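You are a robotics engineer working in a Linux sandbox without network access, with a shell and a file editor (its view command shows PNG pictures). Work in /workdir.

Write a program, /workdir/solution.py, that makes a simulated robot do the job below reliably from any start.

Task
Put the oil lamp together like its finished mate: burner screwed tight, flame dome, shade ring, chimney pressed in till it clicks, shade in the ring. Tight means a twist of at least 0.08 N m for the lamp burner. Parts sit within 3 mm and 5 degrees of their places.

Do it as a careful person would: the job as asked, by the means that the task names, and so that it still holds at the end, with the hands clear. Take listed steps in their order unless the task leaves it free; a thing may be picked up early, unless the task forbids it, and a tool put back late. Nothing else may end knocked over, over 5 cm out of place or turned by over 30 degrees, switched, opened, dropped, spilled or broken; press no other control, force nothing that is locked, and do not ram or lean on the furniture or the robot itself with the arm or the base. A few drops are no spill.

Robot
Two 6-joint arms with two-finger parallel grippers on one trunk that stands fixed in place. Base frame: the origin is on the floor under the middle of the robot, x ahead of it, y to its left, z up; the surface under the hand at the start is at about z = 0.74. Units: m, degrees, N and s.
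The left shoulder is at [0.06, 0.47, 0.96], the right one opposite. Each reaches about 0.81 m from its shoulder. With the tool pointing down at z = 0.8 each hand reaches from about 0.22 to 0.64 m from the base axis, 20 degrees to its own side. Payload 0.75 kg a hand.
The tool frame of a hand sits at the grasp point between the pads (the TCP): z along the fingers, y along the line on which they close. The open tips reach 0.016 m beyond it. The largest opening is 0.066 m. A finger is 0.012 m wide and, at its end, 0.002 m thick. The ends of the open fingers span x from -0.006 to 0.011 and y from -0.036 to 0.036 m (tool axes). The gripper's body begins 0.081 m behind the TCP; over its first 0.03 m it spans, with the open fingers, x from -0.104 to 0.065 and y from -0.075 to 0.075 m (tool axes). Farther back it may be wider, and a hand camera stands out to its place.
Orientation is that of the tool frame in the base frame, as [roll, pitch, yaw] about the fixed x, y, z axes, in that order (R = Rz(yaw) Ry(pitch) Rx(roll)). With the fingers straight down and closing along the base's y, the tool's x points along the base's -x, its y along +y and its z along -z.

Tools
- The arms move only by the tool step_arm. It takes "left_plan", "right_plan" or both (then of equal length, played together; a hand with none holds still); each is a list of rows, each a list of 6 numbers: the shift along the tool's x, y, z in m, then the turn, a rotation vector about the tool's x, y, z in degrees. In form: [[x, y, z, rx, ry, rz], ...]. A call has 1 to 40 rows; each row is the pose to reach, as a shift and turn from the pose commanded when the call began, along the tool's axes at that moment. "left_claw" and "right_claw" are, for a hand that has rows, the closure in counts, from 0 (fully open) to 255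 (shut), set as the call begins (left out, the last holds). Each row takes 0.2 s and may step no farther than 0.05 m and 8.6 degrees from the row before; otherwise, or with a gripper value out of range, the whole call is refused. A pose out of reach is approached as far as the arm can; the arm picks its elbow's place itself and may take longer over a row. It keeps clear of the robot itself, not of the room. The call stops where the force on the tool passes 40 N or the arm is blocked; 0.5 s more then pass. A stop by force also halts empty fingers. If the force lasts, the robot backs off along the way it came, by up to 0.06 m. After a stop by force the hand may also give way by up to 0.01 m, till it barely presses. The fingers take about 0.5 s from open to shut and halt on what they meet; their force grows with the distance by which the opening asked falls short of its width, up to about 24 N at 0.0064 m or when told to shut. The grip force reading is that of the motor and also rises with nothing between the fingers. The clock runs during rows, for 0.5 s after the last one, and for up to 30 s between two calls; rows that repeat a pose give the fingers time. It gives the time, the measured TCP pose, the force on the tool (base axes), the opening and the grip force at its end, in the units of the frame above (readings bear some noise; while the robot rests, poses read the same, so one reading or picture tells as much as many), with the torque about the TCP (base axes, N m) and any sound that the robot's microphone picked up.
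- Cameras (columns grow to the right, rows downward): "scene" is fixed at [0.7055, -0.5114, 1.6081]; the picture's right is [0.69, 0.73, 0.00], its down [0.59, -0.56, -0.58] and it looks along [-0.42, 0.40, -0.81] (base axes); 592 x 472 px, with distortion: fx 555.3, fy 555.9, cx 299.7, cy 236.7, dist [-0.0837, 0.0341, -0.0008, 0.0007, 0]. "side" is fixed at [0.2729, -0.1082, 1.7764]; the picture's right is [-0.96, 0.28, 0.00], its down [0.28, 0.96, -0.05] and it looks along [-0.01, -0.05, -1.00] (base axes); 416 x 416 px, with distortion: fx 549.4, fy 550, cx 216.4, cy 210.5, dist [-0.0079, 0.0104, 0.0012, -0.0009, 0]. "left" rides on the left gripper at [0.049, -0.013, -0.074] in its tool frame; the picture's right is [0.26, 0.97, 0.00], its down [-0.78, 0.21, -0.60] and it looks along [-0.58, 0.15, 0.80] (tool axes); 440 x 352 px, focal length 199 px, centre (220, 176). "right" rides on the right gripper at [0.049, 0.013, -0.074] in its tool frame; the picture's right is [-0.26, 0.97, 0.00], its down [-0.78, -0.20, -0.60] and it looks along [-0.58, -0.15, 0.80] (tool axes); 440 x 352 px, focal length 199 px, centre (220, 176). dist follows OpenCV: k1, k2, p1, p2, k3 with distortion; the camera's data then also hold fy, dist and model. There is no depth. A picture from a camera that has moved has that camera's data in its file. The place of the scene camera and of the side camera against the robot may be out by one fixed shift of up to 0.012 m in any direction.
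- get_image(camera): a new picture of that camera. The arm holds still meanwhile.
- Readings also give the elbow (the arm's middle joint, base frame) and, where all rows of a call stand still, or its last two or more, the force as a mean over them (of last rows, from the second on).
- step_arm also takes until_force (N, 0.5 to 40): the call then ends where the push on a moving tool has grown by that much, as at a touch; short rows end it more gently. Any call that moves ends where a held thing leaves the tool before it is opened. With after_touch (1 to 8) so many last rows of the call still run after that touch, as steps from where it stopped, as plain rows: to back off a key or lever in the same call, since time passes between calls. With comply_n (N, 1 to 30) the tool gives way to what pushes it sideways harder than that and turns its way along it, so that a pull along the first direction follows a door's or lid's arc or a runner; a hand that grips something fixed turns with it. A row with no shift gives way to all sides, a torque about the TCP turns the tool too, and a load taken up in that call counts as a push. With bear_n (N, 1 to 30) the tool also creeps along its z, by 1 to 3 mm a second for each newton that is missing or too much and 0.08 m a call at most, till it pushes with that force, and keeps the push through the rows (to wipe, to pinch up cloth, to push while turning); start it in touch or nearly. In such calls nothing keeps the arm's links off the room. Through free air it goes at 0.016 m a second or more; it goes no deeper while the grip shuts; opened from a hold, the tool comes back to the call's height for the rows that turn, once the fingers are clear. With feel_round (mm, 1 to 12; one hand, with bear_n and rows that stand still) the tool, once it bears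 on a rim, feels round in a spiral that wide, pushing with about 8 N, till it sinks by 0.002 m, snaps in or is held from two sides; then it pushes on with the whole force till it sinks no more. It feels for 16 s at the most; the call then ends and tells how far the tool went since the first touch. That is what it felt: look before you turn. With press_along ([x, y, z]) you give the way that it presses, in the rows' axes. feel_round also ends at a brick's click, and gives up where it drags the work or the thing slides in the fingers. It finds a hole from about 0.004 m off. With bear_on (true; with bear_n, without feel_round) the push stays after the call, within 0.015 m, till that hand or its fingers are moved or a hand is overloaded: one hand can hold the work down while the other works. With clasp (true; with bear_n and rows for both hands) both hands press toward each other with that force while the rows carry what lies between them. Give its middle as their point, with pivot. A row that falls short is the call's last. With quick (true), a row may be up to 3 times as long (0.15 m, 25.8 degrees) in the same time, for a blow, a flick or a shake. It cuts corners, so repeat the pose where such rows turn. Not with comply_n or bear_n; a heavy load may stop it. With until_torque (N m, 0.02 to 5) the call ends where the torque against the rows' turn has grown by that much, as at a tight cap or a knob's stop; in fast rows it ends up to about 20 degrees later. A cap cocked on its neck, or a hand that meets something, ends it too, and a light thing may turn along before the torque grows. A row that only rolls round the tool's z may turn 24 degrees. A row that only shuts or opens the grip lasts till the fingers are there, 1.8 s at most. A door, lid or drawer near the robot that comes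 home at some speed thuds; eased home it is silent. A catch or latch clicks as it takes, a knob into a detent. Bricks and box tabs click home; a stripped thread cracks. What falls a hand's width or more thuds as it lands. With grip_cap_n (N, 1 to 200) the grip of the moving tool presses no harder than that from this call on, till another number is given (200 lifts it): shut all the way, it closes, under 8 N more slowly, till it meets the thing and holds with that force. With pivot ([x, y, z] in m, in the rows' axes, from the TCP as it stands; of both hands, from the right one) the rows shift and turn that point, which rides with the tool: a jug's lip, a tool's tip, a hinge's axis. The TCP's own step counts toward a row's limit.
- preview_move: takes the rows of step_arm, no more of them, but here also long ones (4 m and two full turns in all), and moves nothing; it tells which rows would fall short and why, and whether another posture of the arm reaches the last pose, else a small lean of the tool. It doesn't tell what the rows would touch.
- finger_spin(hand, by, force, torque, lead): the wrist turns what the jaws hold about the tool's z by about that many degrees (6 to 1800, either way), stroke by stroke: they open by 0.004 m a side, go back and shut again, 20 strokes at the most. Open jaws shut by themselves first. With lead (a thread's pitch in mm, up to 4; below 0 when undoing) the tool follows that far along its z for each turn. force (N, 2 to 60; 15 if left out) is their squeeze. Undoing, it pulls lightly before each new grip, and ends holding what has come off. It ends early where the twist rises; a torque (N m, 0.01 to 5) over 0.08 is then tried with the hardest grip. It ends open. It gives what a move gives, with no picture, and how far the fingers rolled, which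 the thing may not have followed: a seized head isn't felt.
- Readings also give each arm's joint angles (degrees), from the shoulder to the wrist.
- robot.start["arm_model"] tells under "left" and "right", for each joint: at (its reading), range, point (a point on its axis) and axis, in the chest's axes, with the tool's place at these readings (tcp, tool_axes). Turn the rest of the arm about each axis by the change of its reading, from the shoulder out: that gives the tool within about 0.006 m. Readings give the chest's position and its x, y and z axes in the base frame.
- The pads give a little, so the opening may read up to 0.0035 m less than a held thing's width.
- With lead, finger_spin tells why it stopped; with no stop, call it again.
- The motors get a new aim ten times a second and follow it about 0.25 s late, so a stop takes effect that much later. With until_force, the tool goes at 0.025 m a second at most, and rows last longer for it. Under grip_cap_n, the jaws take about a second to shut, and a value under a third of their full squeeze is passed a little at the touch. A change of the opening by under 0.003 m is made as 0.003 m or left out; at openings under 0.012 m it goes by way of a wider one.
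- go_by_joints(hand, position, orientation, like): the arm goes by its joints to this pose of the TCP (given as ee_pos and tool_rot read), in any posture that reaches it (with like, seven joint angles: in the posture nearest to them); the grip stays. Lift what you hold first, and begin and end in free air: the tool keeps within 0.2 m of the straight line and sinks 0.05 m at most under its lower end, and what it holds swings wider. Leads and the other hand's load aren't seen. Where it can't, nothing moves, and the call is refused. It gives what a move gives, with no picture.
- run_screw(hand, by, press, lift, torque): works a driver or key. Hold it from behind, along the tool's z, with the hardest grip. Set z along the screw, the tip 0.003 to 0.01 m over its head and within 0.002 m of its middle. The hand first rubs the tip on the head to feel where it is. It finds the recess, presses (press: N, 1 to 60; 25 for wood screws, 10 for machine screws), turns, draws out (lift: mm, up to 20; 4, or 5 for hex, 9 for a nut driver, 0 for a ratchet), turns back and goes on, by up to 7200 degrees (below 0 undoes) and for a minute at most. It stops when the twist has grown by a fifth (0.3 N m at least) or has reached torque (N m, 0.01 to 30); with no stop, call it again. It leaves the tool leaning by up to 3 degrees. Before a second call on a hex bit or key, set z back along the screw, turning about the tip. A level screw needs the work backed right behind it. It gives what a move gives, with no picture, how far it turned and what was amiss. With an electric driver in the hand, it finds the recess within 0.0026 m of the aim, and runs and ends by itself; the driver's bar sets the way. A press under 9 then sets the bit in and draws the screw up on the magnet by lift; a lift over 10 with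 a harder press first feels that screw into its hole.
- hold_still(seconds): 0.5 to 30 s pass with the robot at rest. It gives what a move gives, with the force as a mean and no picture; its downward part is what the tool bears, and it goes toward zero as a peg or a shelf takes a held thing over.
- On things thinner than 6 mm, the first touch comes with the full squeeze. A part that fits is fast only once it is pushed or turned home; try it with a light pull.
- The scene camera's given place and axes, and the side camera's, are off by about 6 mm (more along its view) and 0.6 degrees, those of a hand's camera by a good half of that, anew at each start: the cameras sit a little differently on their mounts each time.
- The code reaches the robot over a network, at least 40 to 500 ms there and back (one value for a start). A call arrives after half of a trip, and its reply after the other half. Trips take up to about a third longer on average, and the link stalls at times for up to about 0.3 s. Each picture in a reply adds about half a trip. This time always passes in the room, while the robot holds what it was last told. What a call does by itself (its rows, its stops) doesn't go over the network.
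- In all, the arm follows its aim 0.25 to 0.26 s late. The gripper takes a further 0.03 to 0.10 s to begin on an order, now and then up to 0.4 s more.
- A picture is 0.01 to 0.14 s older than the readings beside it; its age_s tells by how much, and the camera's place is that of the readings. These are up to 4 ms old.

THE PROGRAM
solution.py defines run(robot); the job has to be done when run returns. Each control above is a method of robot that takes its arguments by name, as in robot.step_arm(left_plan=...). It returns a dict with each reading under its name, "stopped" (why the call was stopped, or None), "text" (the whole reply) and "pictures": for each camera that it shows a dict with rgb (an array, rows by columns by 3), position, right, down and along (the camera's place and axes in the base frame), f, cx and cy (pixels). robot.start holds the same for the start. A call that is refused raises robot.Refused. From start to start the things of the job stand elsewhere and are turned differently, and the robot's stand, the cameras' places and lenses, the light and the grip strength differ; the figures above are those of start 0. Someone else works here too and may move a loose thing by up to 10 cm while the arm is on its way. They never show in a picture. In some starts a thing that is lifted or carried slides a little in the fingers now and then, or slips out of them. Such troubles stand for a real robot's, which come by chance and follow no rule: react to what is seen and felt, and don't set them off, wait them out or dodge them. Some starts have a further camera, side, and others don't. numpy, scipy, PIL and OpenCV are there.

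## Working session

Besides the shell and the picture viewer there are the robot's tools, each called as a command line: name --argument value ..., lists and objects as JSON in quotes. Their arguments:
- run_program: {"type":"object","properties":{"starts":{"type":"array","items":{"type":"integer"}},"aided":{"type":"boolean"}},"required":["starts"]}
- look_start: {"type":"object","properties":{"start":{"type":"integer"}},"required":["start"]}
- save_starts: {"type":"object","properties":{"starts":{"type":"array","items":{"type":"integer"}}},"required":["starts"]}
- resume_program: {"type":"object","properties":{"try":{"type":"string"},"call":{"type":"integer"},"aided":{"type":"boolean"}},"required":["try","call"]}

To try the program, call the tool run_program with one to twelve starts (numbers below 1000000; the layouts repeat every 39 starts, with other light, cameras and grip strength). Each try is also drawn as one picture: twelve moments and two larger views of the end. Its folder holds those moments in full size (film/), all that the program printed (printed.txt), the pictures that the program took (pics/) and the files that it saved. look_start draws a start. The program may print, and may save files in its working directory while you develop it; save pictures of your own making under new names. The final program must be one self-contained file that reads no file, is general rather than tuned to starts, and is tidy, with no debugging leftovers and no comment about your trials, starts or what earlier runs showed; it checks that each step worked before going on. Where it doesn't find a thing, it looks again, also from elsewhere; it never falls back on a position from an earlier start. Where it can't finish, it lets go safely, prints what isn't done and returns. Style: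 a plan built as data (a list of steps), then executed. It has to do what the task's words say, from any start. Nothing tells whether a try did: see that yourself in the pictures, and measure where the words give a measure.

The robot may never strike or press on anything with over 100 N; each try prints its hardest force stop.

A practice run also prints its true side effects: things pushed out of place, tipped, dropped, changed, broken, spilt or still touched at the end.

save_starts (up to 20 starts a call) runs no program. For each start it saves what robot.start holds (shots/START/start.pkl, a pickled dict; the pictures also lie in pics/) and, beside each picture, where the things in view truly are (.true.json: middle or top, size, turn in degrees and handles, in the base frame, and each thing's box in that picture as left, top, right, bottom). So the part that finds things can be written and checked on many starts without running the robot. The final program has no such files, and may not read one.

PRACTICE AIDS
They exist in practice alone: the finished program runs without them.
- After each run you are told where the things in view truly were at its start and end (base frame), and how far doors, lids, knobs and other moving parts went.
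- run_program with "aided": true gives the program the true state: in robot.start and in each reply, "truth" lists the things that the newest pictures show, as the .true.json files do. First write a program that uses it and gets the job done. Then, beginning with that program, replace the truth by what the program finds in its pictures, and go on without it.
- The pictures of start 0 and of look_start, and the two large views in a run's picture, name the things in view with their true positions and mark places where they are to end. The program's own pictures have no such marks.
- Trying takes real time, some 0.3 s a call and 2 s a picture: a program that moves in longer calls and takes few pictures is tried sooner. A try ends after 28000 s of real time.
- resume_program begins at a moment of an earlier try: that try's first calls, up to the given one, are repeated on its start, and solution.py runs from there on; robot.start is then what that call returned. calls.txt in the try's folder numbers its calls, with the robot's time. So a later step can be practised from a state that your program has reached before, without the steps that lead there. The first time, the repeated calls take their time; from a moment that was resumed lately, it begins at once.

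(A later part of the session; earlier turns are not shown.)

```bash
cd /workdir; cat src/s2_vision.py
```

```text
# ---------------------------------------------------------------- shapes

class Shape:
    """A solid of revolution, drawn as closed loops of (radius, height) in mm, anticlockwise."""
    CELL = 0.0001

    def __init__(self, colour, *loops):
        loops = [np.array(loop) / 1000 for loop in loops]
        self.colour = colour
        self.start = np.vstack(loops)
        self.run = np.vstack([np.roll(loop, -1, 0) - loop for loop in loops])
        before = np.vstack([loop - np.roll(loop, 1, 0) for loop in loops])
        self.normal, self.normal_before = (unit(d[:, ::-1] * [1, -1]) for d in (self.run, before))
        self.radius, self.height = self.start.max(0)
        self.middle = Z * self.height / 2
        self.size = np.hypot(self.radius, self.height / 2)
        solid = np.zeros((int(self.height / self.CELL) + 6, int(self.radius / self.CELL) + 5), np.uint8)
        for loop in loops:
            cv2.fillPoly(solid, [np.round(loop / self.CELL + [0, 2]).astype(np.int32)], 1)
        self.solid = cv2.erode(solid, np.ones((3, 3), np.uint8)) > 0
        heights = np.linspace(0, self.height, int(self.height / 0.003) + 2)
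        rows = solid[np.round(heights / self.CELL + 2).astype(int)]
        self.skin = np.column_stack([(rows * np.arange(rows.shape[1])).max(1) * self.CELL, heights])

    def points(self):
        """Points spread over the outside."""
        turn = np.radians(np.arange(0, 360, 30))
        r, z = self.skin[np.linspace(0, len(self.skin) - 1, 7).astype(int)].T[..., None]
        return np.stack([r * np.cos(turn), r * np.sin(turn), z + 0 * turn], -1).reshape(-1, 3)

    def distance(self, points):
        """How far points keep from the outside; below zero within it."""
        r = np.hypot(points[:, 0], points[:, 1])[:, None] - self.skin[:, 0]
        z = np.maximum(abs(points[:, 2:] - self.skin[:, 1]) - 0.0015, 0)
        return np.where(z > 0, np.hypot(np.maximum(r, 0), z), r).min(1)

    def blocks(self, starts, ways, length):
        """Which of these rays pass through the solid within their length."""
        nearest = ((self.middle - starts) * ways).sum(1)
        half = np.sqrt(np.maximum(self.size ** 2 + nearest ** 2 - ((self.middle - starts) ** 2).sum(1), 0))
        first, last = np.maximum(nearest - half, 0.0002), np.minimum(nearest + half, length)
        blocked = last > first
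        t = first[blocked, None] + (last - first)[blocked, None] * np.linspace(0, 1, 90) ** 1.5
        at = starts[blocked, None] + ways[blocked, None] * t[..., None]
        row = np.clip(at[..., 2] / self.CELL + 2.5, 0, self.solid.shape[0] - 1).astype(int)
        column = np.minimum(np.hypot(at[..., 0], at[..., 1]) / self.CELL + 0.5, self.solid.shape[1] - 1)
        blocked[blocked] = self.solid[row, column.astype(int)].any(1)
        return blocked

    def edges(self, eye, step):
        """Edge points that can be seen from the eye, with their tangents and outward ways."""
        off, facing = np.hypot(eye[0], eye[1]), np.arctan2(eye[1], eye[0])
        r, z = self.start.T
        a, b = self.normal_before, self.normal

        count = np.where(r > 0, 2 * np.pi * r / step + 6, 0).astype(int)
        i = np.repeat(np.arange(len(r)), count)
        turn = 2 * np.pi * (np.arange(len(i)) - (np.cumsum(count) - count)[i] + i % 2 / 2) / count[i]
        front_a, front_b = (n[i, 0] * (off * np.cos(turn) - r[i]) + n[i, 1] * (eye[2] - z[i]) > 0
                            for n in (a, b))
        convex, sharp = a[:, 0] * b[:, 1] > a[:, 1] * b[:, 0], (a * b).sum(1) < 0.6
        keep = (front_a != front_b) & convex[i] | front_a & front_b & sharp[i]
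        i, turn = i[keep], turn[keep]
        circles = np.column_stack([turn, self.start[i], np.tile([0, 1, 0], (len(i), 1)), unit(a + b)[i]])

        grazing = (b[:, 0] * r - b[:, 1] * (eye[2] - z)) / np.maximum(b[:, 0] * off, 1e-9)
        count = np.where((b[:, 0] > 1e-6) & (abs(grazing) < 1), norm(self.run, axis=1) / step + 0.8, 0)
        count = count.astype(int)
        i = np.repeat(np.arange(len(r)), count)
        along = (np.arange(len(i)) - (np.cumsum(count) - count)[i] + 0.5) / count[i]
        sides = [np.column_stack([way * np.arccos(grazing[i]), self.start[i] + self.run[i] * along[:, None],
                                  np.insert(unit(self.run)[i], 1, 0, axis=1), b[i]]) for way in (1, -1)]

        rows = np.vstack([circles] + sides)
        cos, sin = np.cos(rows[:, 0] + facing), np.sin(rows[:, 0] + facing)
        points, tangents, outward = (
            np.column_stack([out * cos - side * sin, out * sin + side * cos, up])
            for out, side, up in ((rows[:, 1], 0, rows[:, 2]), rows[:, 3:6].T, (rows[:, 6], 0, rows[:, 7])))
        seen = ~self.blocks(points + outward * 0.0001, unit(eye - points), np.inf)
        return points[seen], tangents[seen], outward[seen]


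SHAPES = {
    'font': Shape('blue', [(0, 0), (39.8, 0), (39.8, 4.4), (26.2, 9), (16.4, 15.4), (13, 22.6), (12.7, 27.9),
                           (13.9, 33.7), (22.9, 40.6), (34, 46.9), (39.4, 52.1), (41.1, 61), (39.9, 67.9),
                           (32.3, 75.2), (24.1, 82.6), (15.3, 85.8), (14.3, 95.9), (11, 96), (10.8, 87),
                           (0, 87)]),
    'burner': Shape('brass', [(0, 0), (10.9, 0), (10.8, 6), (13.7, 6), (19.9, 11.5), (20, 15.4), (24, 15.6),
                              (24, 16.3), (20.5, 16.3), (20.5, 24.4), (6.1, 24.4), (6, 38), (4.7, 40), (0, 40)]),
    'dome': Shape('brass', [(11.1, 0), (12.4, 0), (12.4, 18.4), (11.2, 22.4), (7, 27), (6, 27), (10, 22),
                            (11.1, 18)]),
    'ring': Shape('brass', [(40.9, 0), (49.3, 0), (49.9, 8.8), (48.5, 9), (47.4, 1.7), (40.9, 1.2)],
                  [(21, 0), (25.1, 0), (25.2, 7), (21, 7.2)]),
    'chimney': Shape('glass', [(14.7, 0), (16.25, 0), (16.2, 16.4), (21.55, 33.8), (21.6, 47.3), (14.1, 75),
                               (13.05, 108), (11.5, 108), (12.6, 75), (20, 47), (20, 34), (14.7, 16.5)]),
    'shade': Shape('pink', [(42.9, 0), (46.2, 0), (45.9, 8.1), (49.2, 12), (49.8, 18.3), (47.7, 28.5),
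                            (44.1, 38.2), (36.7, 48), (30.5, 55.6), (25.3, 58.7), (24.8, 69.1), (21.6, 69.1),
                            (21.5, 58.5), (33, 48), (44, 25)]),
}
COLLAR = 0.086


# ---------------------------------------------------------------- pictures

def sample(image, uv):
    uv = uv.astype(np.float32)
    return cv2.remap(image, uv[..., 0], uv[..., 1], cv2.INTER_LINEAR, borderMode=cv2.BORDER_CONSTANT)


def disc(radius):
    return cv2.getStructuringElement(cv2.MORPH_ELLIPSE, (2 * radius + 1, 2 * radius + 1))


@dataclass
class Outline:
    """A shape's edge points in the room and in a picture; rim marks those against the background."""
    points: np.ndarray
    uv: np.ndarray
    normal: np.ndarray
    rim: np.ndarray
    share: float


@dataclass
class Fit:
    """A fitted frame, what the picture says of a twist from it, and how well it agrees."""
    frame: np.ndarray
    information: np.ndarray = None
    pull: np.ndarray = None
    quality: float = 0.0
    share: float = 0.0


class View:
    """One picture with its lens, its place and the parts of it that the robot leaves free."""

    def __init__(self, camera, picture, frame):
        self.camera, self.frame = camera, frame
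        self.image = picture['rgb'].astype(np.float32)
        self.focal = np.array([picture['f'], picture.get('fy', picture['f'])])
        self.centre = np.array([picture['cx'], picture['cy']]) - 0.5
        self.bend = np.array(picture.get('dist', np.zeros(5)), float)
        self.free = np.ones(self.image.shape[:2], np.float32)
        self.colours = {}

    def lens(self, local):
        depth = np.maximum(local[..., 2], 0.004)
        x, y = local[..., 0] / depth, local[..., 1] / depth
        if self.bend.any():
            k1, k2, p1, p2, k3 = self.bend
            r = np.minimum(x * x + y * y, 1)
            gain = 1 + r * (k1 + r * (k2 + r * k3))
            x, y = (x * gain + 2 * p1 * x * y + p2 * (r + 2 * x * x),
                    y * gain + 2 * p2 * x * y + p1 * (r + 2 * y * y))
        return np.stack([x, y], -1) * self.focal + self.centre

    def project(self, points):
        return self.lens(carry(inverse(self.frame), points))

    def depth(self, points):
        return (points - self.frame[:3, 3]) @ self.frame[:3, 2]

    def scale(self, points):
        """Pixels to the metre at these points."""
        return self.focal[0] / np.maximum(self.depth(points), 0.02)

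    def shows(self, points):
        return (sample(self.free, self.project(points)[None])[0] > 0.99) & (self.depth(points) > 0.02)

    def cover(self, solids, margin):
        """Takes convex solids, each given by its corners, out of the free part."""
        mask = np.zeros(self.free.shape, np.uint8)
        for corners in solids:
            if self.depth(corners).max() > 0.01:
                uv = np.clip(self.project(corners), -4000, 4000)
                cv2.fillConvexPoly(mask, cv2.convexHull(np.round(uv).astype(np.int32)), 1)
        self.free[cv2.dilate(mask, disc(margin)) > 0] = 0

    def sort_colours(self, grey):
        """Maps how much each pixel looks like each material; returns the table's tint and lightness."""
        logs = np.log(cv2.GaussianBlur(self.image, (0, 0), 0.8) + 4)
        tint = np.dstack([logs[..., 0] - logs[..., 1], logs[..., 1] - logs[..., 2], logs.mean(2)])
        spots = table_grid(0.015, (0.22, 0.68), (-0.5, 0.2))
        spots = spots[self.shows(spots)]
        if len(spots) > 250 or grey is None:
            seen = sample(tint, self.project(spots)[None])[0] if len(spots) > 50 else tint.reshape(-1, 3)
            plain = (abs(seen[:, 0]) < 0.15) & (abs(seen[:, 1] - 0.06) < 0.17)
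            grey = np.median(seen[plain] if plain.any() else seen, 0)
        red, yellow, light = np.moveaxis(tint - grey.astype(np.float32), -1, 0)
        soft = cv2.GaussianBlur(red, (0, 0), 1.0)
        self.colours = {
            'blue': ramp(-red - yellow, 0.14, 0.38),
            'brass': ramp(yellow, 0.2, 0.55) * ramp(red, 0.55, 0.42) * ramp(red, -0.05, 0.05),
            'pink': ramp(red, 0.07, 0.17) * ramp(yellow, 0.22, 0.14) * ramp(light, -1.0, -0.6),
            'glass': ramp(-soft, 0.012, 0.055) * ramp(-red - yellow, 0.25, 0.12) * ramp(light, -0.55, -0.25)
            * ramp(-soft, 0.24, 0.16),
            'pale': ramp(np.hypot(red, yellow), 0.55, 0.35) * ramp(light, -0.6, -0.2)}
        return grey

    def outline(self, shape, frame, screens=(), spacing=3.0):
        """The shape's edges that neither the robot nor one of the screens (shape, frame) hides."""
        eye = self.frame[:3, 3]
        local_eye = carry(inverse(frame), eye)
        step = max(spacing * norm(local_eye - shape.middle) / self.focal[0], shape.size / 25)
        local, tangents, outward = shape.edges(local_eye, step)
        beside = local + unit(np.cross(tangents, local - local_eye)) * np.sign(
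            (np.cross(tangents, local - local_eye) * outward).sum(1))[:, None] * shape.size * 0.04
        rim = ~shape.blocks(np.tile(local_eye, (len(local), 1)), unit(beside - local_eye), np.inf)
        if shape.colour == 'blue':
            rim &= local[:, 2] < COLLAR
        points = carry(frame, local)
        keep = self.shows(points) if len(points) else np.zeros(0, bool)
        for screen, at in screens:
            starts, goal = carry(inverse(at), points[keep]), carry(inverse(at), eye)
            keep[keep] = ~screen.blocks(starts, unit(goal - starts), norm(goal - starts, axis=1))
        uv = self.project(points[keep])
        along = unit(self.project(carry(frame, local + tangents * 1e-4)[keep]) - uv)
        normal = along[:, ::-1] * [1, -1]
        normal *= np.sign(((self.project(carry(frame, beside)[keep]) - uv) * normal).sum(1))[:, None]
        return Outline(points[keep], uv, normal, rim[keep], rim[keep].sum() / max(rim.sum(), 1))

    def seek(self, uv, normal, reach, image=None):
        """The offset and strength of the edge near each point: any edge, or a fall in the given image."""
        t = np.arange(-reach - 1, reach + 1.01, 0.5)
        line = uv[:, None] + normal[:, None] * t[:, None]
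        across = (normal[:, ::-1] * [-1, 1])[:, None]
        values = sum(sample(self.image if image is None else image, line + across * k) for k in (-1, 0, 1)) / 3
        slope = values[:, :-2] - values[:, 2:]
        if image is None:
            light = slope.mean(-1)
            slope = np.sqrt(light ** 2 + 4 * ((slope - light[..., None]) ** 2).sum(-1))
        slope = np.maximum(slope, 0) * (sample(self.free, line)[:, 1:-1] > 0.99)
        before, here, after, t = slope[:, :-2], slope[:, 1:-1], slope[:, 2:], t[2:-2]
        peaks = here * ((here >= before) & (here > after) & (before > 0) & (after > 0))
        at = np.arange(len(uv)), (peaks * np.exp(-0.6 * (t / reach) ** 2)).argmax(1)
        curve = np.minimum(before[at] - 2 * here[at] + after[at], -1e-6)
        return t[at[1]] + 0.5 * np.clip(0.5 * (before[at] - after[at]) / curve, -1, 1), peaks[at]

    def slopes(self, points, normal, origin):
        """How far each edge point moves along its normal for a twist about the origin."""
        uv = self.project(points)
        push = np.column_stack([((self.project(points + axis * 1e-5) - uv) * normal).sum(1) / 1e-5
                                for axis in np.eye(3)])
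        return np.hstack([push, np.cross(points - origin, push)])

    def match(self, shape, frame, reach, screens=()):
        """Slides the outline over its colour's map; returns the best score and its shift in pixels."""
        line = self.outline(shape, frame, screens, 4.0)
        if line.rim.sum() < 10:
            return 0.0, np.zeros(2)
        pick = np.flatnonzero(line.rim)[::max(1, line.rim.sum() // 70)]
        size = shape.size * self.scale(carry(frame, shape.middle))
        depth = max(1.5, size * 0.04) if shape is SHAPES['ring'] else max(2.3, size * 0.08)
        ticks = np.linspace(-reach, reach, 2 * int(min(reach / depth * 1.2, 22)) + 3)
        shifts = np.stack(np.meshgrid(ticks, ticks), -1).reshape(-1, 2)
        inside, outside = (line.uv[pick] + way * depth * line.normal[pick] + shifts[:, None] for way in (-1, 1))
        free = sample(self.free, inside) * sample(self.free, outside)
        colour = self.colours[shape.colour]
        score = ((sample(colour, inside) - sample(colour, outside)) * free).sum(1)
        score /= np.maximum(free.sum(1), len(pick) * min(0.55 / line.share, 1.6))
        best = (score - 0.03 * (norm(shifts, axis=1) / reach) ** 2).argmax()
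        return score[best], shifts[best]

    def fit(self, shape, frame, expected, prior, screens=(), reaches=(3, 2, 1.5)):
        """Pulls the shape onto the picture's edges, from frame on, under a prior about expected."""
        stiffness = np.linalg.inv(prior)
        for reach in reaches:
            line = self.outline(shape, frame, screens)
            if line.rim.sum() < 10:
                return Fit(frame)
            by_colour = reach > 3
            offset, strength = self.seek(line.uv, line.normal, reach,
                                         self.colours[shape.colour] if by_colour else None)
            weight = ramp(strength, 0.04, 0.15) * line.rim if by_colour else ramp(strength, 2, 8)
            weight = weight * np.where(line.rim, 1, 0.5) * 8 / reach ** 2
            offset += 0 if by_colour else 0.15 * line.rim
            slopes = self.slopes(line.points, line.normal, frame[:3, 3])
            twist, back = np.zeros(6), change(frame, expected)
            for width, power in ((0.6, 1), (0.4, 1), (0.35, 2), (0.35, 2), (0.35, 2)):
                trust = weight / (1 + ((offset - slopes @ twist) / (reach * width)) ** 2) ** power
                information = slopes.T @ (slopes * trust[:, None])
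                twist = np.linalg.solve(information + stiffness, slopes.T @ (trust * offset) + stiffness @ back)
            frame = nudged(frame, twist)
        miss = offset - slopes @ twist
        on_edge = (ramp(abs(miss), 1.2, 0.7) * ramp(strength, 1.5, 4))[line.rim].mean()
        inset = max(1.5, (0.075 if shape.colour == 'glass' else 0.03) * shape.size * self.scale(frame[:3, 3]))
        inside, outside = ((line.uv + way * inset * line.normal)[None, line.rim] for way in (-1, 1))
        coloured = sample(self.colours[shape.colour], inside)
        if shape.colour == 'glass':
            pale = self.colours['pale']
            coloured = np.maximum(coloured, sample(pale, inside) - sample(pale, outside))
        return Fit(frame, information, slopes.T @ (trust * miss), on_edge * ramp(coloured.mean(), 0.1, 0.45),
                   line.share)


def table_grid(step, x=(0.14, 0.84), y=(-0.66, 0.44)):
    return np.stack(np.meshgrid(np.arange(*x, step), np.arange(*y, step), [TABLE]), -1).reshape(-1, 3)
```

```bash
cd /workdir; cat src/s3_world.py
```

```text
# ---------------------------------------------------------------- what is known of the room

SEAT = {'burner': 0.0895, 'dome': 0.1141, 'ring': 0.1082, 'chimney': 0.1141, 'shade': 0.1095}
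# The ways a part can rest on the table: the lean of its axis and the height of its origin.
RESTS = {'font': [(0, 0)], 'burner': [(0, 0)], 'dome': [(0, 0)], 'ring': [(0, 0)], 'shade': [(0, 0)],
         'chimney': [(97.5, 0.0272), (0, 0)], 'mate': [(0, 0)]}
# The ring's spokes and the stem of the burner's wheel: how many, from and to what radius, at what height,
# and how far the prongs that may hide them stand above the part's shape.
RODS = {'ring': (3, 0.029, 0.038, 0.002, 0), 'burner': (1, 0.028, 0.034, 0.011, 0.016)}
MATE_PARTS = {'mate shade': 'shade', 'mate chimney': 'chimney'}
JOINT_DOUBT = np.array([1.3, 0.5, 0.5, 2.5, 1.2, 2.5])
JOINT_DRIFT = np.array([0.3, 0.15, 0.15, 0.25, 0.2, 0.25])
ON_TABLE = spread([25, 25, 0.15], [0.1, 0.1, 20])
NUDGE = spread([5, 5, 0], [0, 0, 5])
ON_SEAT = spread(0.4, 0.5)


def camera_mount(hand):
    side = MIRROR[hand]
    axes = np.array([[-0.2559 * side, 0.9667, 0], [-0.7758, -0.2054 * side, -0.5966],
                     [-0.5768, -0.1527 * side, 0.8025]]).T
    return pose([0.0488, 0.013 * side, -0.0739], Rotation.from_matrix(axes).as_matrix())


MOUNT = {hand: camera_mount(hand) for hand in HANDS}


def resting(shape, rest, spot, heading=0.0):
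    """The frame of a shape that rests on the table with its middle above the spot."""
    axes = spin(Z, heading) @ spin(Y, rest[0])
    middle = axes @ shape.middle
    return pose([spot[0] - middle[0], spot[1] - middle[1], TABLE + rest[1]], axes)


def heading_of(way):
    return np.degrees(np.arctan2(way[1], way[0]))


@dataclass
class Body:
    """A thing, placed in its parent's frame: the table's (None), a hand's or another thing's."""
    shape: Shape
    parent: str
    base: np.ndarray


class World:
    """The Kalman filter over the things' poses and the errors of the arms and the cameras."""

    def __init__(self):
        doubts = {camera: spread(7, 0.6) for camera in ('scene', 'side')}
        for hand in HANDS:
            doubts[hand, 'joints'] = np.diag(np.radians(JOINT_DOUBT) ** 2)
            doubts[hand, 'drift'] = np.diag(np.radians(JOINT_DRIFT) ** 2)
            doubts[hand, 'mount'] = spread(3.2, 0.3)
        doubts.update({name: spread(1, 1) for name in [*RESTS, *MATE_PARTS]})
        self.slot = {key: slice(6 * i, 6 * i + 6) for i, key in enumerate(doubts)}
        self.state, self.doubt = np.zeros(6 * len(doubts)), np.zeros((6 * len(doubts),) * 2)
        for key, block in doubts.items():
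            self.reset(key, block)
        self.bodies, self.lost, self.fixed, self.grey = {}, set(), {}, {}
        self.joints, self.gap, self.drift_at = {}, {}, {}
        self.finger_fits, self.turn_known = dict.fromkeys(HANDS, 0), set()

    def reset(self, key, block):
        slot = self.slot[key]
        self.state[slot], self.doubt[slot], self.doubt[:, slot] = 0, 0, 0
        self.doubt[slot, slot] = block

    def loosen(self, key, block):
        self.doubt[self.slot[key], self.slot[key]] += block

    def put(self, name, parent, base, doubt):
        self.bodies[name] = Body(SHAPES[MATE_PARTS.get(name, name.replace('mate', 'font'))], parent, base)
        self.reset(name, doubt)
        self.lost.discard(name)

    def lay(self, name, frame, doubt):
        """Enters a thing as resting on the table, as near to this frame as it can."""
        shape = SHAPES[name.replace('mate', 'font')]
        rest = min(RESTS[name], key=lambda rest: abs(rest[0] - angle(frame[:3, 2], Z)))
        heading = heading_of(frame[:3, 2] if rest[0] % 180 else frame[:3, 0])
        self.put(name, None, resting(shape, rest, carry(frame, shape.middle), heading), doubt)

    def mount(self, name):
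        """Enters a held part as left on the lamp, which may have been drawn along under it."""
        part, font = self.within(name, 'font'), self.bodies['font']
        aside = part[:3, 3] * [1, 1, 0]
        self.bodies['font'] = replace(font, base=shifted(font.base, font.base[:3, :3] @ aside))
        self.loosen('font', NUDGE / 2)
        self.put(name, 'font', shifted(part, -aside), spread(2, 2.5))

    def known(self):
        """The things whose place is known."""
        return [name for name, body in self.bodies.items() if not {name, body.parent} & self.lost]

    def supposing(self, seated=(), gone=()):
        """A copy of the world with some parts on the lamp and some things out of the way."""
        world = copy.copy(self)
        world.bodies, world.lost = dict(self.bodies), self.lost | set(gone)
        world.state, world.doubt = self.state.copy(), self.doubt.copy()
        for name in seated:
            world.put(name, 'font', pose(Z * SEAT[name]), ON_SEAT)
        return world

    def obstacles(self, *but):
        """The things that stand about, but for these and what sits on them: (shape, inverse frame)."""
        return [(self.bodies[name].shape, inverse(self.frame(name))) for name in self.known()
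                if not {name, self.bodies[name].parent} & {*but, *HANDS}]

    def tilt(self, name):
        return angle(self.frame(name)[:3, 2], Z)

    def offsets(self, hand, q, state=None):
        """What must be added to the read joint angles q to get the true ones."""
        state = self.state if state is None else state
        kept = np.exp(-norm(q - self.drift_at.get(hand, q)) / 70)
        return np.degrees(state[self.slot[hand, 'joints']] + kept * state[self.slot[hand, 'drift']])

    def posture(self, hand, state=None):
        return self.joints[hand] + self.offsets(hand, self.joints[hand], state)

    def frame(self, name, state=None):
        """The true frame of a thing or of a hand's tool."""
        state = self.state if state is None else state
        if name in HANDS:
            return forward(name, self.posture(name, state))
        body = self.bodies[name]
        local = nudged(body.base, state[self.slot[name]])
        return self.frame(body.parent, state) @ local if body.parent else local

    def eye(self, camera, state=None):
        state = self.state if state is None else state
        if camera in HANDS:
            return self.frame(camera, state) @ nudged(MOUNT[camera], state[self.slot[camera, 'mount']])
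        return nudged(self.fixed[camera], state[self.slot[camera]])

    def middle(self, name):
        return carry(self.frame(name), self.bodies[name].shape.middle)

    def within(self, name, other):
        return inverse(self.frame(other)) @ self.frame(name)

    def keys(self, name):
        """The slots on which a thing's or a tool's frame depends."""
        if name in HANDS:
            return [(name, 'joints'), (name, 'drift')]
        return [name] + self.keys(self.bodies[name].parent) if name else []

    def sighting(self, camera, name, state, frame=None):
        """A thing's frame, or a given one, in a camera's frame, and its slopes against the state."""
        def local(at):
            return inverse(self.eye(camera, at)) @ (self.frame(name, at) if name else frame)

        keys = self.keys(camera) + [(camera, 'mount')] if camera in HANDS else [camera]
        here, slopes = local(state), np.zeros((6, len(state)))
        for key in set(keys + self.keys(name)):
            for i in range(len(state))[self.slot[key]]:
                moved = state.copy()
                moved[i] += 1e-5
                slopes[:, i] = change(here, local(moved)) / 1e-5
        return here, slopes

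    def expectation(self, view, name, frame=None):
        """How unsure it is where a thing, or a given frame, lies against a view (base axes)."""
        slopes = np.kron(np.eye(2), view.frame[:3, :3]) @ self.sighting(view.camera, name, self.state, frame)[1]
        return slopes @ self.doubt @ slopes.T

    def absorb(self, view, name, fit, floor, gate=np.inf):
        """Updates the filter with a fit, unless it is too much of a surprise."""
        turn = np.kron(np.eye(2), view.frame[:3, :3])
        floor, information = turn.T @ floor @ turn, turn.T @ fit.information @ turn
        damping = np.linalg.inv(np.eye(6) + information @ floor)
        information, pull = damping @ information, damping @ turn.T @ fit.pull
        seen, state = inverse(view.frame) @ fit.frame, self.state
        for _ in range(3):
            here, slopes = self.sighting(view.camera, name, state)
            expected = slopes @ self.doubt @ slopes.T
            mix = np.linalg.inv(np.eye(6) + information @ expected)
            force = mix @ (information @ (change(here, seen) + slopes @ (state - self.state)) + pull)
            state, before = self.state + self.doubt @ slopes.T @ force, state
            if abs(state - before).max() < 0.004:
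                break
        self.surprise = force @ (expected + floor) @ force
        if self.surprise > gate:
            return False
        doubt = self.doubt - self.doubt @ slopes.T @ mix @ information @ slopes @ self.doubt
        self.state, self.doubt = state, (doubt + doubt.T) / 2
        view.frame = self.eye(view.camera)
        return True

    def view(self, camera, picture):
        """Makes a picture ready for use: its place, what the robot hides in it and its colours."""
        for hand in HANDS:
            kept = np.exp(-norm(self.joints[hand] - self.drift_at.get(hand, self.joints[hand])) / 70)
            slot, self.drift_at[hand] = self.slot[hand, 'drift'], self.joints[hand]
            self.state[slot] *= kept
            self.doubt[slot] *= kept
            self.doubt[:, slot] *= kept
            self.loosen((hand, 'drift'), np.diag(np.radians(JOINT_DRIFT) ** 2) * (1 - kept ** 2))
        if camera not in HANDS:
            axes = np.column_stack([picture[key] for key in ('right', 'down', 'along')])
            self.fixed.setdefault(camera, pose(picture['position'], Rotation.from_matrix(axes).as_matrix()))
        view = View(camera, picture, self.eye(camera))
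        if camera in HANDS and self.finger_fits[camera] < 2 and self.gap[camera] > OPEN - 0.002:
            self.finger_fits[camera] += self.fit_fingers(view)
        for hand in HANDS:
            elbow, wrist, tool = chain(hand, self.posture(hand))
            cuts = carry(tool, finger_cuts(self.gap[hand], FINGER[:, 0]))
            solids = [finger[k:k + 2].reshape(-1, 3) for finger in cuts for k in range(len(FINGER) - 1)]
            if hand != camera:
                ball = unit(box_points((-1, 1), (-1, 1), (-1, 1), 1.1)) * 0.04
                solids += [carry(tool, list(itertools.product(*box))) for box in GRIPPER_BOXES]
                solids += [np.vstack([a + ball, b + ball]) for a, b in ((SHOULDER[hand], elbow), (elbow, wrist))]
            view.cover(solids, 3)
        self.grey[camera] = view.sort_colours(self.grey.get(camera))
        return view

    def fit_fingers(self, view):
        """Finds the place of a hand's camera on its mount from the edges of its open fingers."""
        cuts = finger_cuts(OPEN, FINGER[:2, 0])
        cuts[:, 1, 0, 1] += [0.0034, -0.0034]
        points, tangents, inner = [], [], []
        for (tip, back) in cuts:
            for a, b, count in ((tip[0], back[0], 24), (tip[0], tip[2], 4), (tip[3], back[3], 24)):
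                points += list(np.linspace(a, b, count + 2)[1:-1])
                tangents += [b - a] * count
                inner += [0.8 * tip.mean(0) + 0.2 * back.mean(0)] * count
        points, tangents, inner = np.array(points), np.array(tangents), np.array(inner)
        tool = expected = self.frame(view.camera)
        uv = view.project(carry(tool, points))
        normal = unit(view.project(carry(tool, points + tangents * 0.01)) - uv)[:, ::-1] * [1, -1]
        normal *= np.sign(((uv - view.project(carry(tool, inner))) * normal).sum(1))[:, None]
        dark = -np.log(cv2.GaussianBlur(view.image.mean(2), (0, 0), 0.6) + 10)
        shifts = np.array(list(itertools.product(np.linspace(-0.0105, 0.0105, 15), repeat=3)))
        uv = view.project(carry(tool, points) + shifts[:, None])
        score = np.clip(sample(dark, uv - 3 * normal) - sample(dark, uv + 3 * normal), -0.25, 0.25).mean(1)
        tool = shifted(tool, shifts[score.argmax()])
        stiffness = np.linalg.inv(spread(6, 0.3))
        for reach in (6, 4, 3, 2):
            at = carry(tool, points)
            offset, strength = view.seek(view.project(at), normal, reach, dark)
            slopes, twist = view.slopes(at, normal, tool[:3, 3]), np.zeros(6)
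            for _ in range(4):
                miss = offset - slopes @ twist
                trust = ramp(strength, 0.03, 0.12) / (1 + (miss / (0.3 * reach)) ** 2) * 4 / reach ** 2
                information = slopes.T @ (slopes * trust[:, None])
                twist = np.linalg.solve(information + stiffness,
                                        slopes.T @ (trust * offset) + stiffness @ change(tool, expected))
            tool = nudged(tool, twist)
        fit = Fit(tool, information, slopes.T @ (trust * miss), np.mean((abs(miss) < 0.8) & (strength > 0.03)), 1)
        return fit.quality > 0.7 and self.absorb(view, view.camera, fit, spread(0.6, 0.3), 40)

    def screens(self, *but):
        return [(self.bodies[name].shape, self.frame(name)) for name in self.known() if name not in but]

    @staticmethod
    def locate(view, shape, expected, doubt, screens):
        """Fits a shape near where it is expected, by colour first if that is unsure by some pixels."""
        middle = carry(expected, shape.middle)
        uv, scale = view.project(middle), view.scale(middle)
        slopes = view.slopes(np.array([middle, middle]), np.eye(2), expected[:3, 3])
        blur = slopes @ doubt @ slopes.T
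        reach, start, reaches = 3 * np.sqrt(np.linalg.eigvalsh(blur)[-1]), expected, (3, 2, 1.5)
        if reach > 4:
            for reach in (reach, reach / 4) if reach > 25 else (reach,):
                shift = view.match(shape, start, min(reach, 70), screens)[1]
                shift += view.project(carry(start, shape.middle)) - uv
                start = nudged(expected, doubt @ slopes.T @ np.linalg.solve(blur, shift))
            reaches = [r for r in (12, 8, 5, 4) if r <= max(4, 0.2 * shape.size * scale)] + [3, 2, 1.5]
        return view.fit(shape, start, expected, 2 * doubt + spread(0.4, 0.5), screens, reaches)

    def track(self, view, name):
        """Updates the filter from a thing in a view: True if seen, False if missed, None if out of sight."""
        shape, frame, screens = self.bodies[name].shape, self.frame(name), self.screens(name)
        middle = carry(frame, shape.middle)
        if view.depth(middle) < 0.03 or abs(view.project(middle) - view.centre).max() > 380:
            return None
        share = view.outline(shape, frame, screens, 6).share
        if share < 0.15:
            return None
        ray, blur = middle - view.frame[:3, 3], 0.25 / (shape.size * view.scale(middle))
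        floor = spread(0.25 + norm(ray), 0.3 + np.degrees(blur) * 2)
        floor[:3, :3] += np.outer(ray, ray) * blur ** 2
        self.last_fit = fit = self.locate(view, shape, frame, self.expectation(view, name), screens)
        if fit.quality > 0.72 and self.absorb(view, name, fit, floor, 22):
            return True
        if share > 0.4 and self.bodies[name].parent in (None, *HANDS):
            kept = self.bodies[name], self.state.copy(), self.doubt.copy()
            moved = self.refit(view, name, screens)
            if moved.quality > np.clip(fit.quality + 0.08, 0.65, 0.78) and self.absorb(view, name, moved, floor, 22):
                self.last_fit = moved
                return True
            self.bodies[name], self.state, self.doubt = kept
        if fit.quality > 0.5 and self.absorb(view, name, fit, floor, 22):
            return True
        return False if share > 0.45 else None

    def refit(self, view, name, screens):
        """Fits a thing anew that may have been nudged on the table, or have slid or turned in the fingers."""
        shape, hand, frame = self.bodies[name].shape, self.bodies[name].parent, self.frame(name)
        self.loosen(name, spread(3, 6) if hand else NUDGE)
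        fit = self.locate(view, shape, frame, self.expectation(view, name), screens)
        if hand and shape.height > 2 * shape.radius + 0.02:
            pads = self.frame(hand) @ pose(FINGERTIP - Z * 0.008)
            options = [(fit.quality + 0.05, fit)]
            for turn in range(-60, 61, 5):
                start = pads @ pose(axes=spin(Y, turn)) @ inverse(pads) @ frame
                turned = self.locate(view, shape, start, spread(1.2, 1.5), screens)
                options.append((turned.quality * (turned.share > 0.3) - abs(turn) / 500, turned))
            fit = max(options, key=lambda option: option[0])[1]
            self.put(name, hand, inverse(self.frame(hand)) @ fit.frame, spread(2, 3))
        return fit

    def observe(self, view):
        """Tracks everything in a view, the largest first, and tells what was seen and what was missed."""
        def rank(name):
            shape = self.bodies[name].shape
            return shape.size * view.scale(self.middle(name)) * (0.3 if shape.colour == 'glass' else 1)

        names = sorted(set(self.known()) - {'mate chimney'}, key=rank, reverse=True)
        return {name: self.track(view, name) for name in names}

    def suspects(self, view, name):
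        """The frames at which a view seems to show a thing resting on the table."""
        shape, rise = (SHAPES['shade'], SEAT['shade']) if name == 'mate' else (SHAPES[name], 0)
        screens, found = self.screens(name), []
        spots = table_grid(0.04)
        middles = spots + Z * (rise + min(shape.height / 2, shape.radius))
        size = shape.size * view.scale(middles)
        total = cv2.integral(view.colours[shape.colour] * view.free)
        half = (0.6 * size + 0.02 * view.scale(middles))[:, None]
        (u0, v0), (u1, v1) = (np.clip(view.project(middles) + way * half, 0, view.free.shape[::-1]).astype(int).T
                              for way in (-1, 1))
        mass = (total[v1, u1] - total[v0, u1] - total[v1, u0] + total[v0, u0]) / size ** 2
        for spot in spots[(mass > 0.3) & (view.depth(middles) > 0.06)]:
            for rest in RESTS[name]:
                for heading in range(0, 360, 24) if rest[0] % 180 else [0]:
                    frame = shifted(resting(shape, rest, spot, heading), Z * rise)
                    middle = carry(frame, shape.middle)
                    score, shift = view.match(shape, frame, 0.024 * view.scale(middle))
                    if score > 0.25:
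                        slopes = view.slopes(np.array([middle, middle]), np.eye(2), middle)[:, :2]
                        found.append((score, shifted(frame, [*np.linalg.solve(slopes, shift), 0])))
        suspects, taken = [], []
        for _, frame in sorted(found, key=lambda entry: -entry[0]):
            middle = carry(frame, shape.middle)
            if (len(taken) < 8 and not self.clashes(name, frame)
                    and not any(norm(middle - at) < 0.02 and axis @ frame[:3, 2] > 0.7 for at, axis in taken)):
                taken.append((middle, frame[:3, 2]))
                fit = self.locate(view, shape, frame, spread([4, 4, 0.5], [0.3, 0.3, 8]), screens)
                if fit.quality > 0.2:
                    rest = min(RESTS[name], key=lambda r: abs(r[0] - angle(frame[:3, 2], Z)))
                    suspects.append(resting(shape, rest, carry(fit.frame, shape.middle), heading_of(fit.frame[:3, 2])))
        return suspects

    def clashes(self, name, frame):
        """Whether a thing at this frame would stand where another one is."""
        points = carry(frame, SHAPES['shade' if name == 'mate' else name].points())
        return any((self.bodies[other].shape.distance(carry(inverse(self.frame(other)), points)) < 0).mean() > 0.2
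                   for other in self.known() if other != name)

    def evidence(self, view, name, frame):
        """How strongly a view speaks for (above zero) or against a thing at this frame."""
        pieces = [(SHAPES.get(name), frame, self.screens(name))]
        if name == 'mate':
            top = (SHAPES['shade'], shifted(frame, Z * SEAT['shade']))
            pieces = [(*top, []), (SHAPES['font'], frame, [top])]
        total = 0
        for shape, at, screens in pieces:
            share = view.outline(shape, at, screens, 6).share if view.depth(at[:3, 3]) > 0.04 else 0
            if share > 0.25:
                doubt = spread([6, 6, 1], [0.3, 0.3, 4]) + self.expectation(view, None, at)
                fit = self.locate(view, shape, at, doubt, screens)
                support = view.match(shape, fit.frame, 1, screens)[0] * (0.6 + 0.4 * fit.quality) - 0.3
                total += support * share * (1 if support > 0 else 3 if name == 'mate' else 1.5)
        return total

    def search(self, name, views):
        """Looks for a thing all over the table in these views and enters it if it is found."""
        options = [(sum(self.evidence(view, name, frame) for view in views), frame)
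                   for view in views for frame in self.suspects(view, name)]
        self.options = options
        support, frame = max(options, key=lambda option: option[0], default=(0, None))
        if support < 0.1:
            return False
        self.put(name, None, frame, ON_TABLE / 4)
        self.turn_known.discard(name)
        if name == 'mate':
            for part, kind in MATE_PARTS.items():
                self.put(part, name, pose(Z * SEAT[kind]), spread(0.5, 0.3))
        for view in views:
            view.frame = self.eye(view.camera)
            self.track(view, 'mate shade' if name == 'mate' else name)
        return True

    def search_lamp(self, name, views):
        """Looks for a part that has come down on the lamp, straight or askew, and enters it if it is found."""
        shape, font, screens, options = SHAPES[name], self.frame('font'), self.screens(name), []
        leans = [np.eye(3)] + [spin(spin(Z, turn) @ X, 14) for turn in range(0, 360, 60)]
        for view in [view for view in views if view.shows(carry(font, [Z * SEAT[name]]))]:
            for rise, axes in itertools.product((0.002, 0.009, 0.016), leans):
                start = font @ pose(Z * (SEAT[name] + rise), axes)
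                fit = self.locate(view, shape, start, spread(3, 6), screens)
                if fit.share > 0.35 and norm(change(start, fit.frame)[:3]) < 0.012:
                    options.append((fit.quality * ramp(view.match(shape, fit.frame, 1, screens)[0], -0.2, 0.1),
                                    inverse(font) @ fit.frame))
        self.options = options
        quality, frame = max(options, key=lambda option: option[0], default=(0, None))
        if quality < 0.65:
            return False
        self.put(name, 'font', frame, spread(2, 4))
        self.turn_known.discard(name)
        for view in views:
            self.track(view, name)
        return True

    def find_turn(self, view, name):
        """Turns a part's frame so that its x runs along one of its rods: where one shows, or else is hidden."""
        count, inner, outer, height, prongs = RODS[name]
        turns, body, frame = np.arange(0, 360, 3), self.bodies[name], self.frame(name)
        points = np.array([spin(Z, turn) @ [r, 0, height] for turn in turns for r in np.linspace(inner, outer, 6)])
        rays, clear = unit(carry(inverse(frame), view.frame[:3, 3]) - points), view.shows(carry(frame, points))
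        for rise in (0, prongs / 2, prongs):
            clear &= ~body.shape.blocks(points - Z * rise, rays, np.inf)
        brass = sample(view.colours['brass'], view.project(carry(frame, points))[None])[0]
        brass = np.where(clear, brass, 0.15).reshape(count, -1, 6).mean((0, 2))
        self.spoke_score = score = sum(np.roll(brass, k) * 0.5 ** abs(k) for k in range(-15, 16)) / 3
        self.bodies[name] = replace(body, base=body.base @ pose(axes=spin(Z, turns[score.argmax()])))
        self.turn_known.add(name)
```

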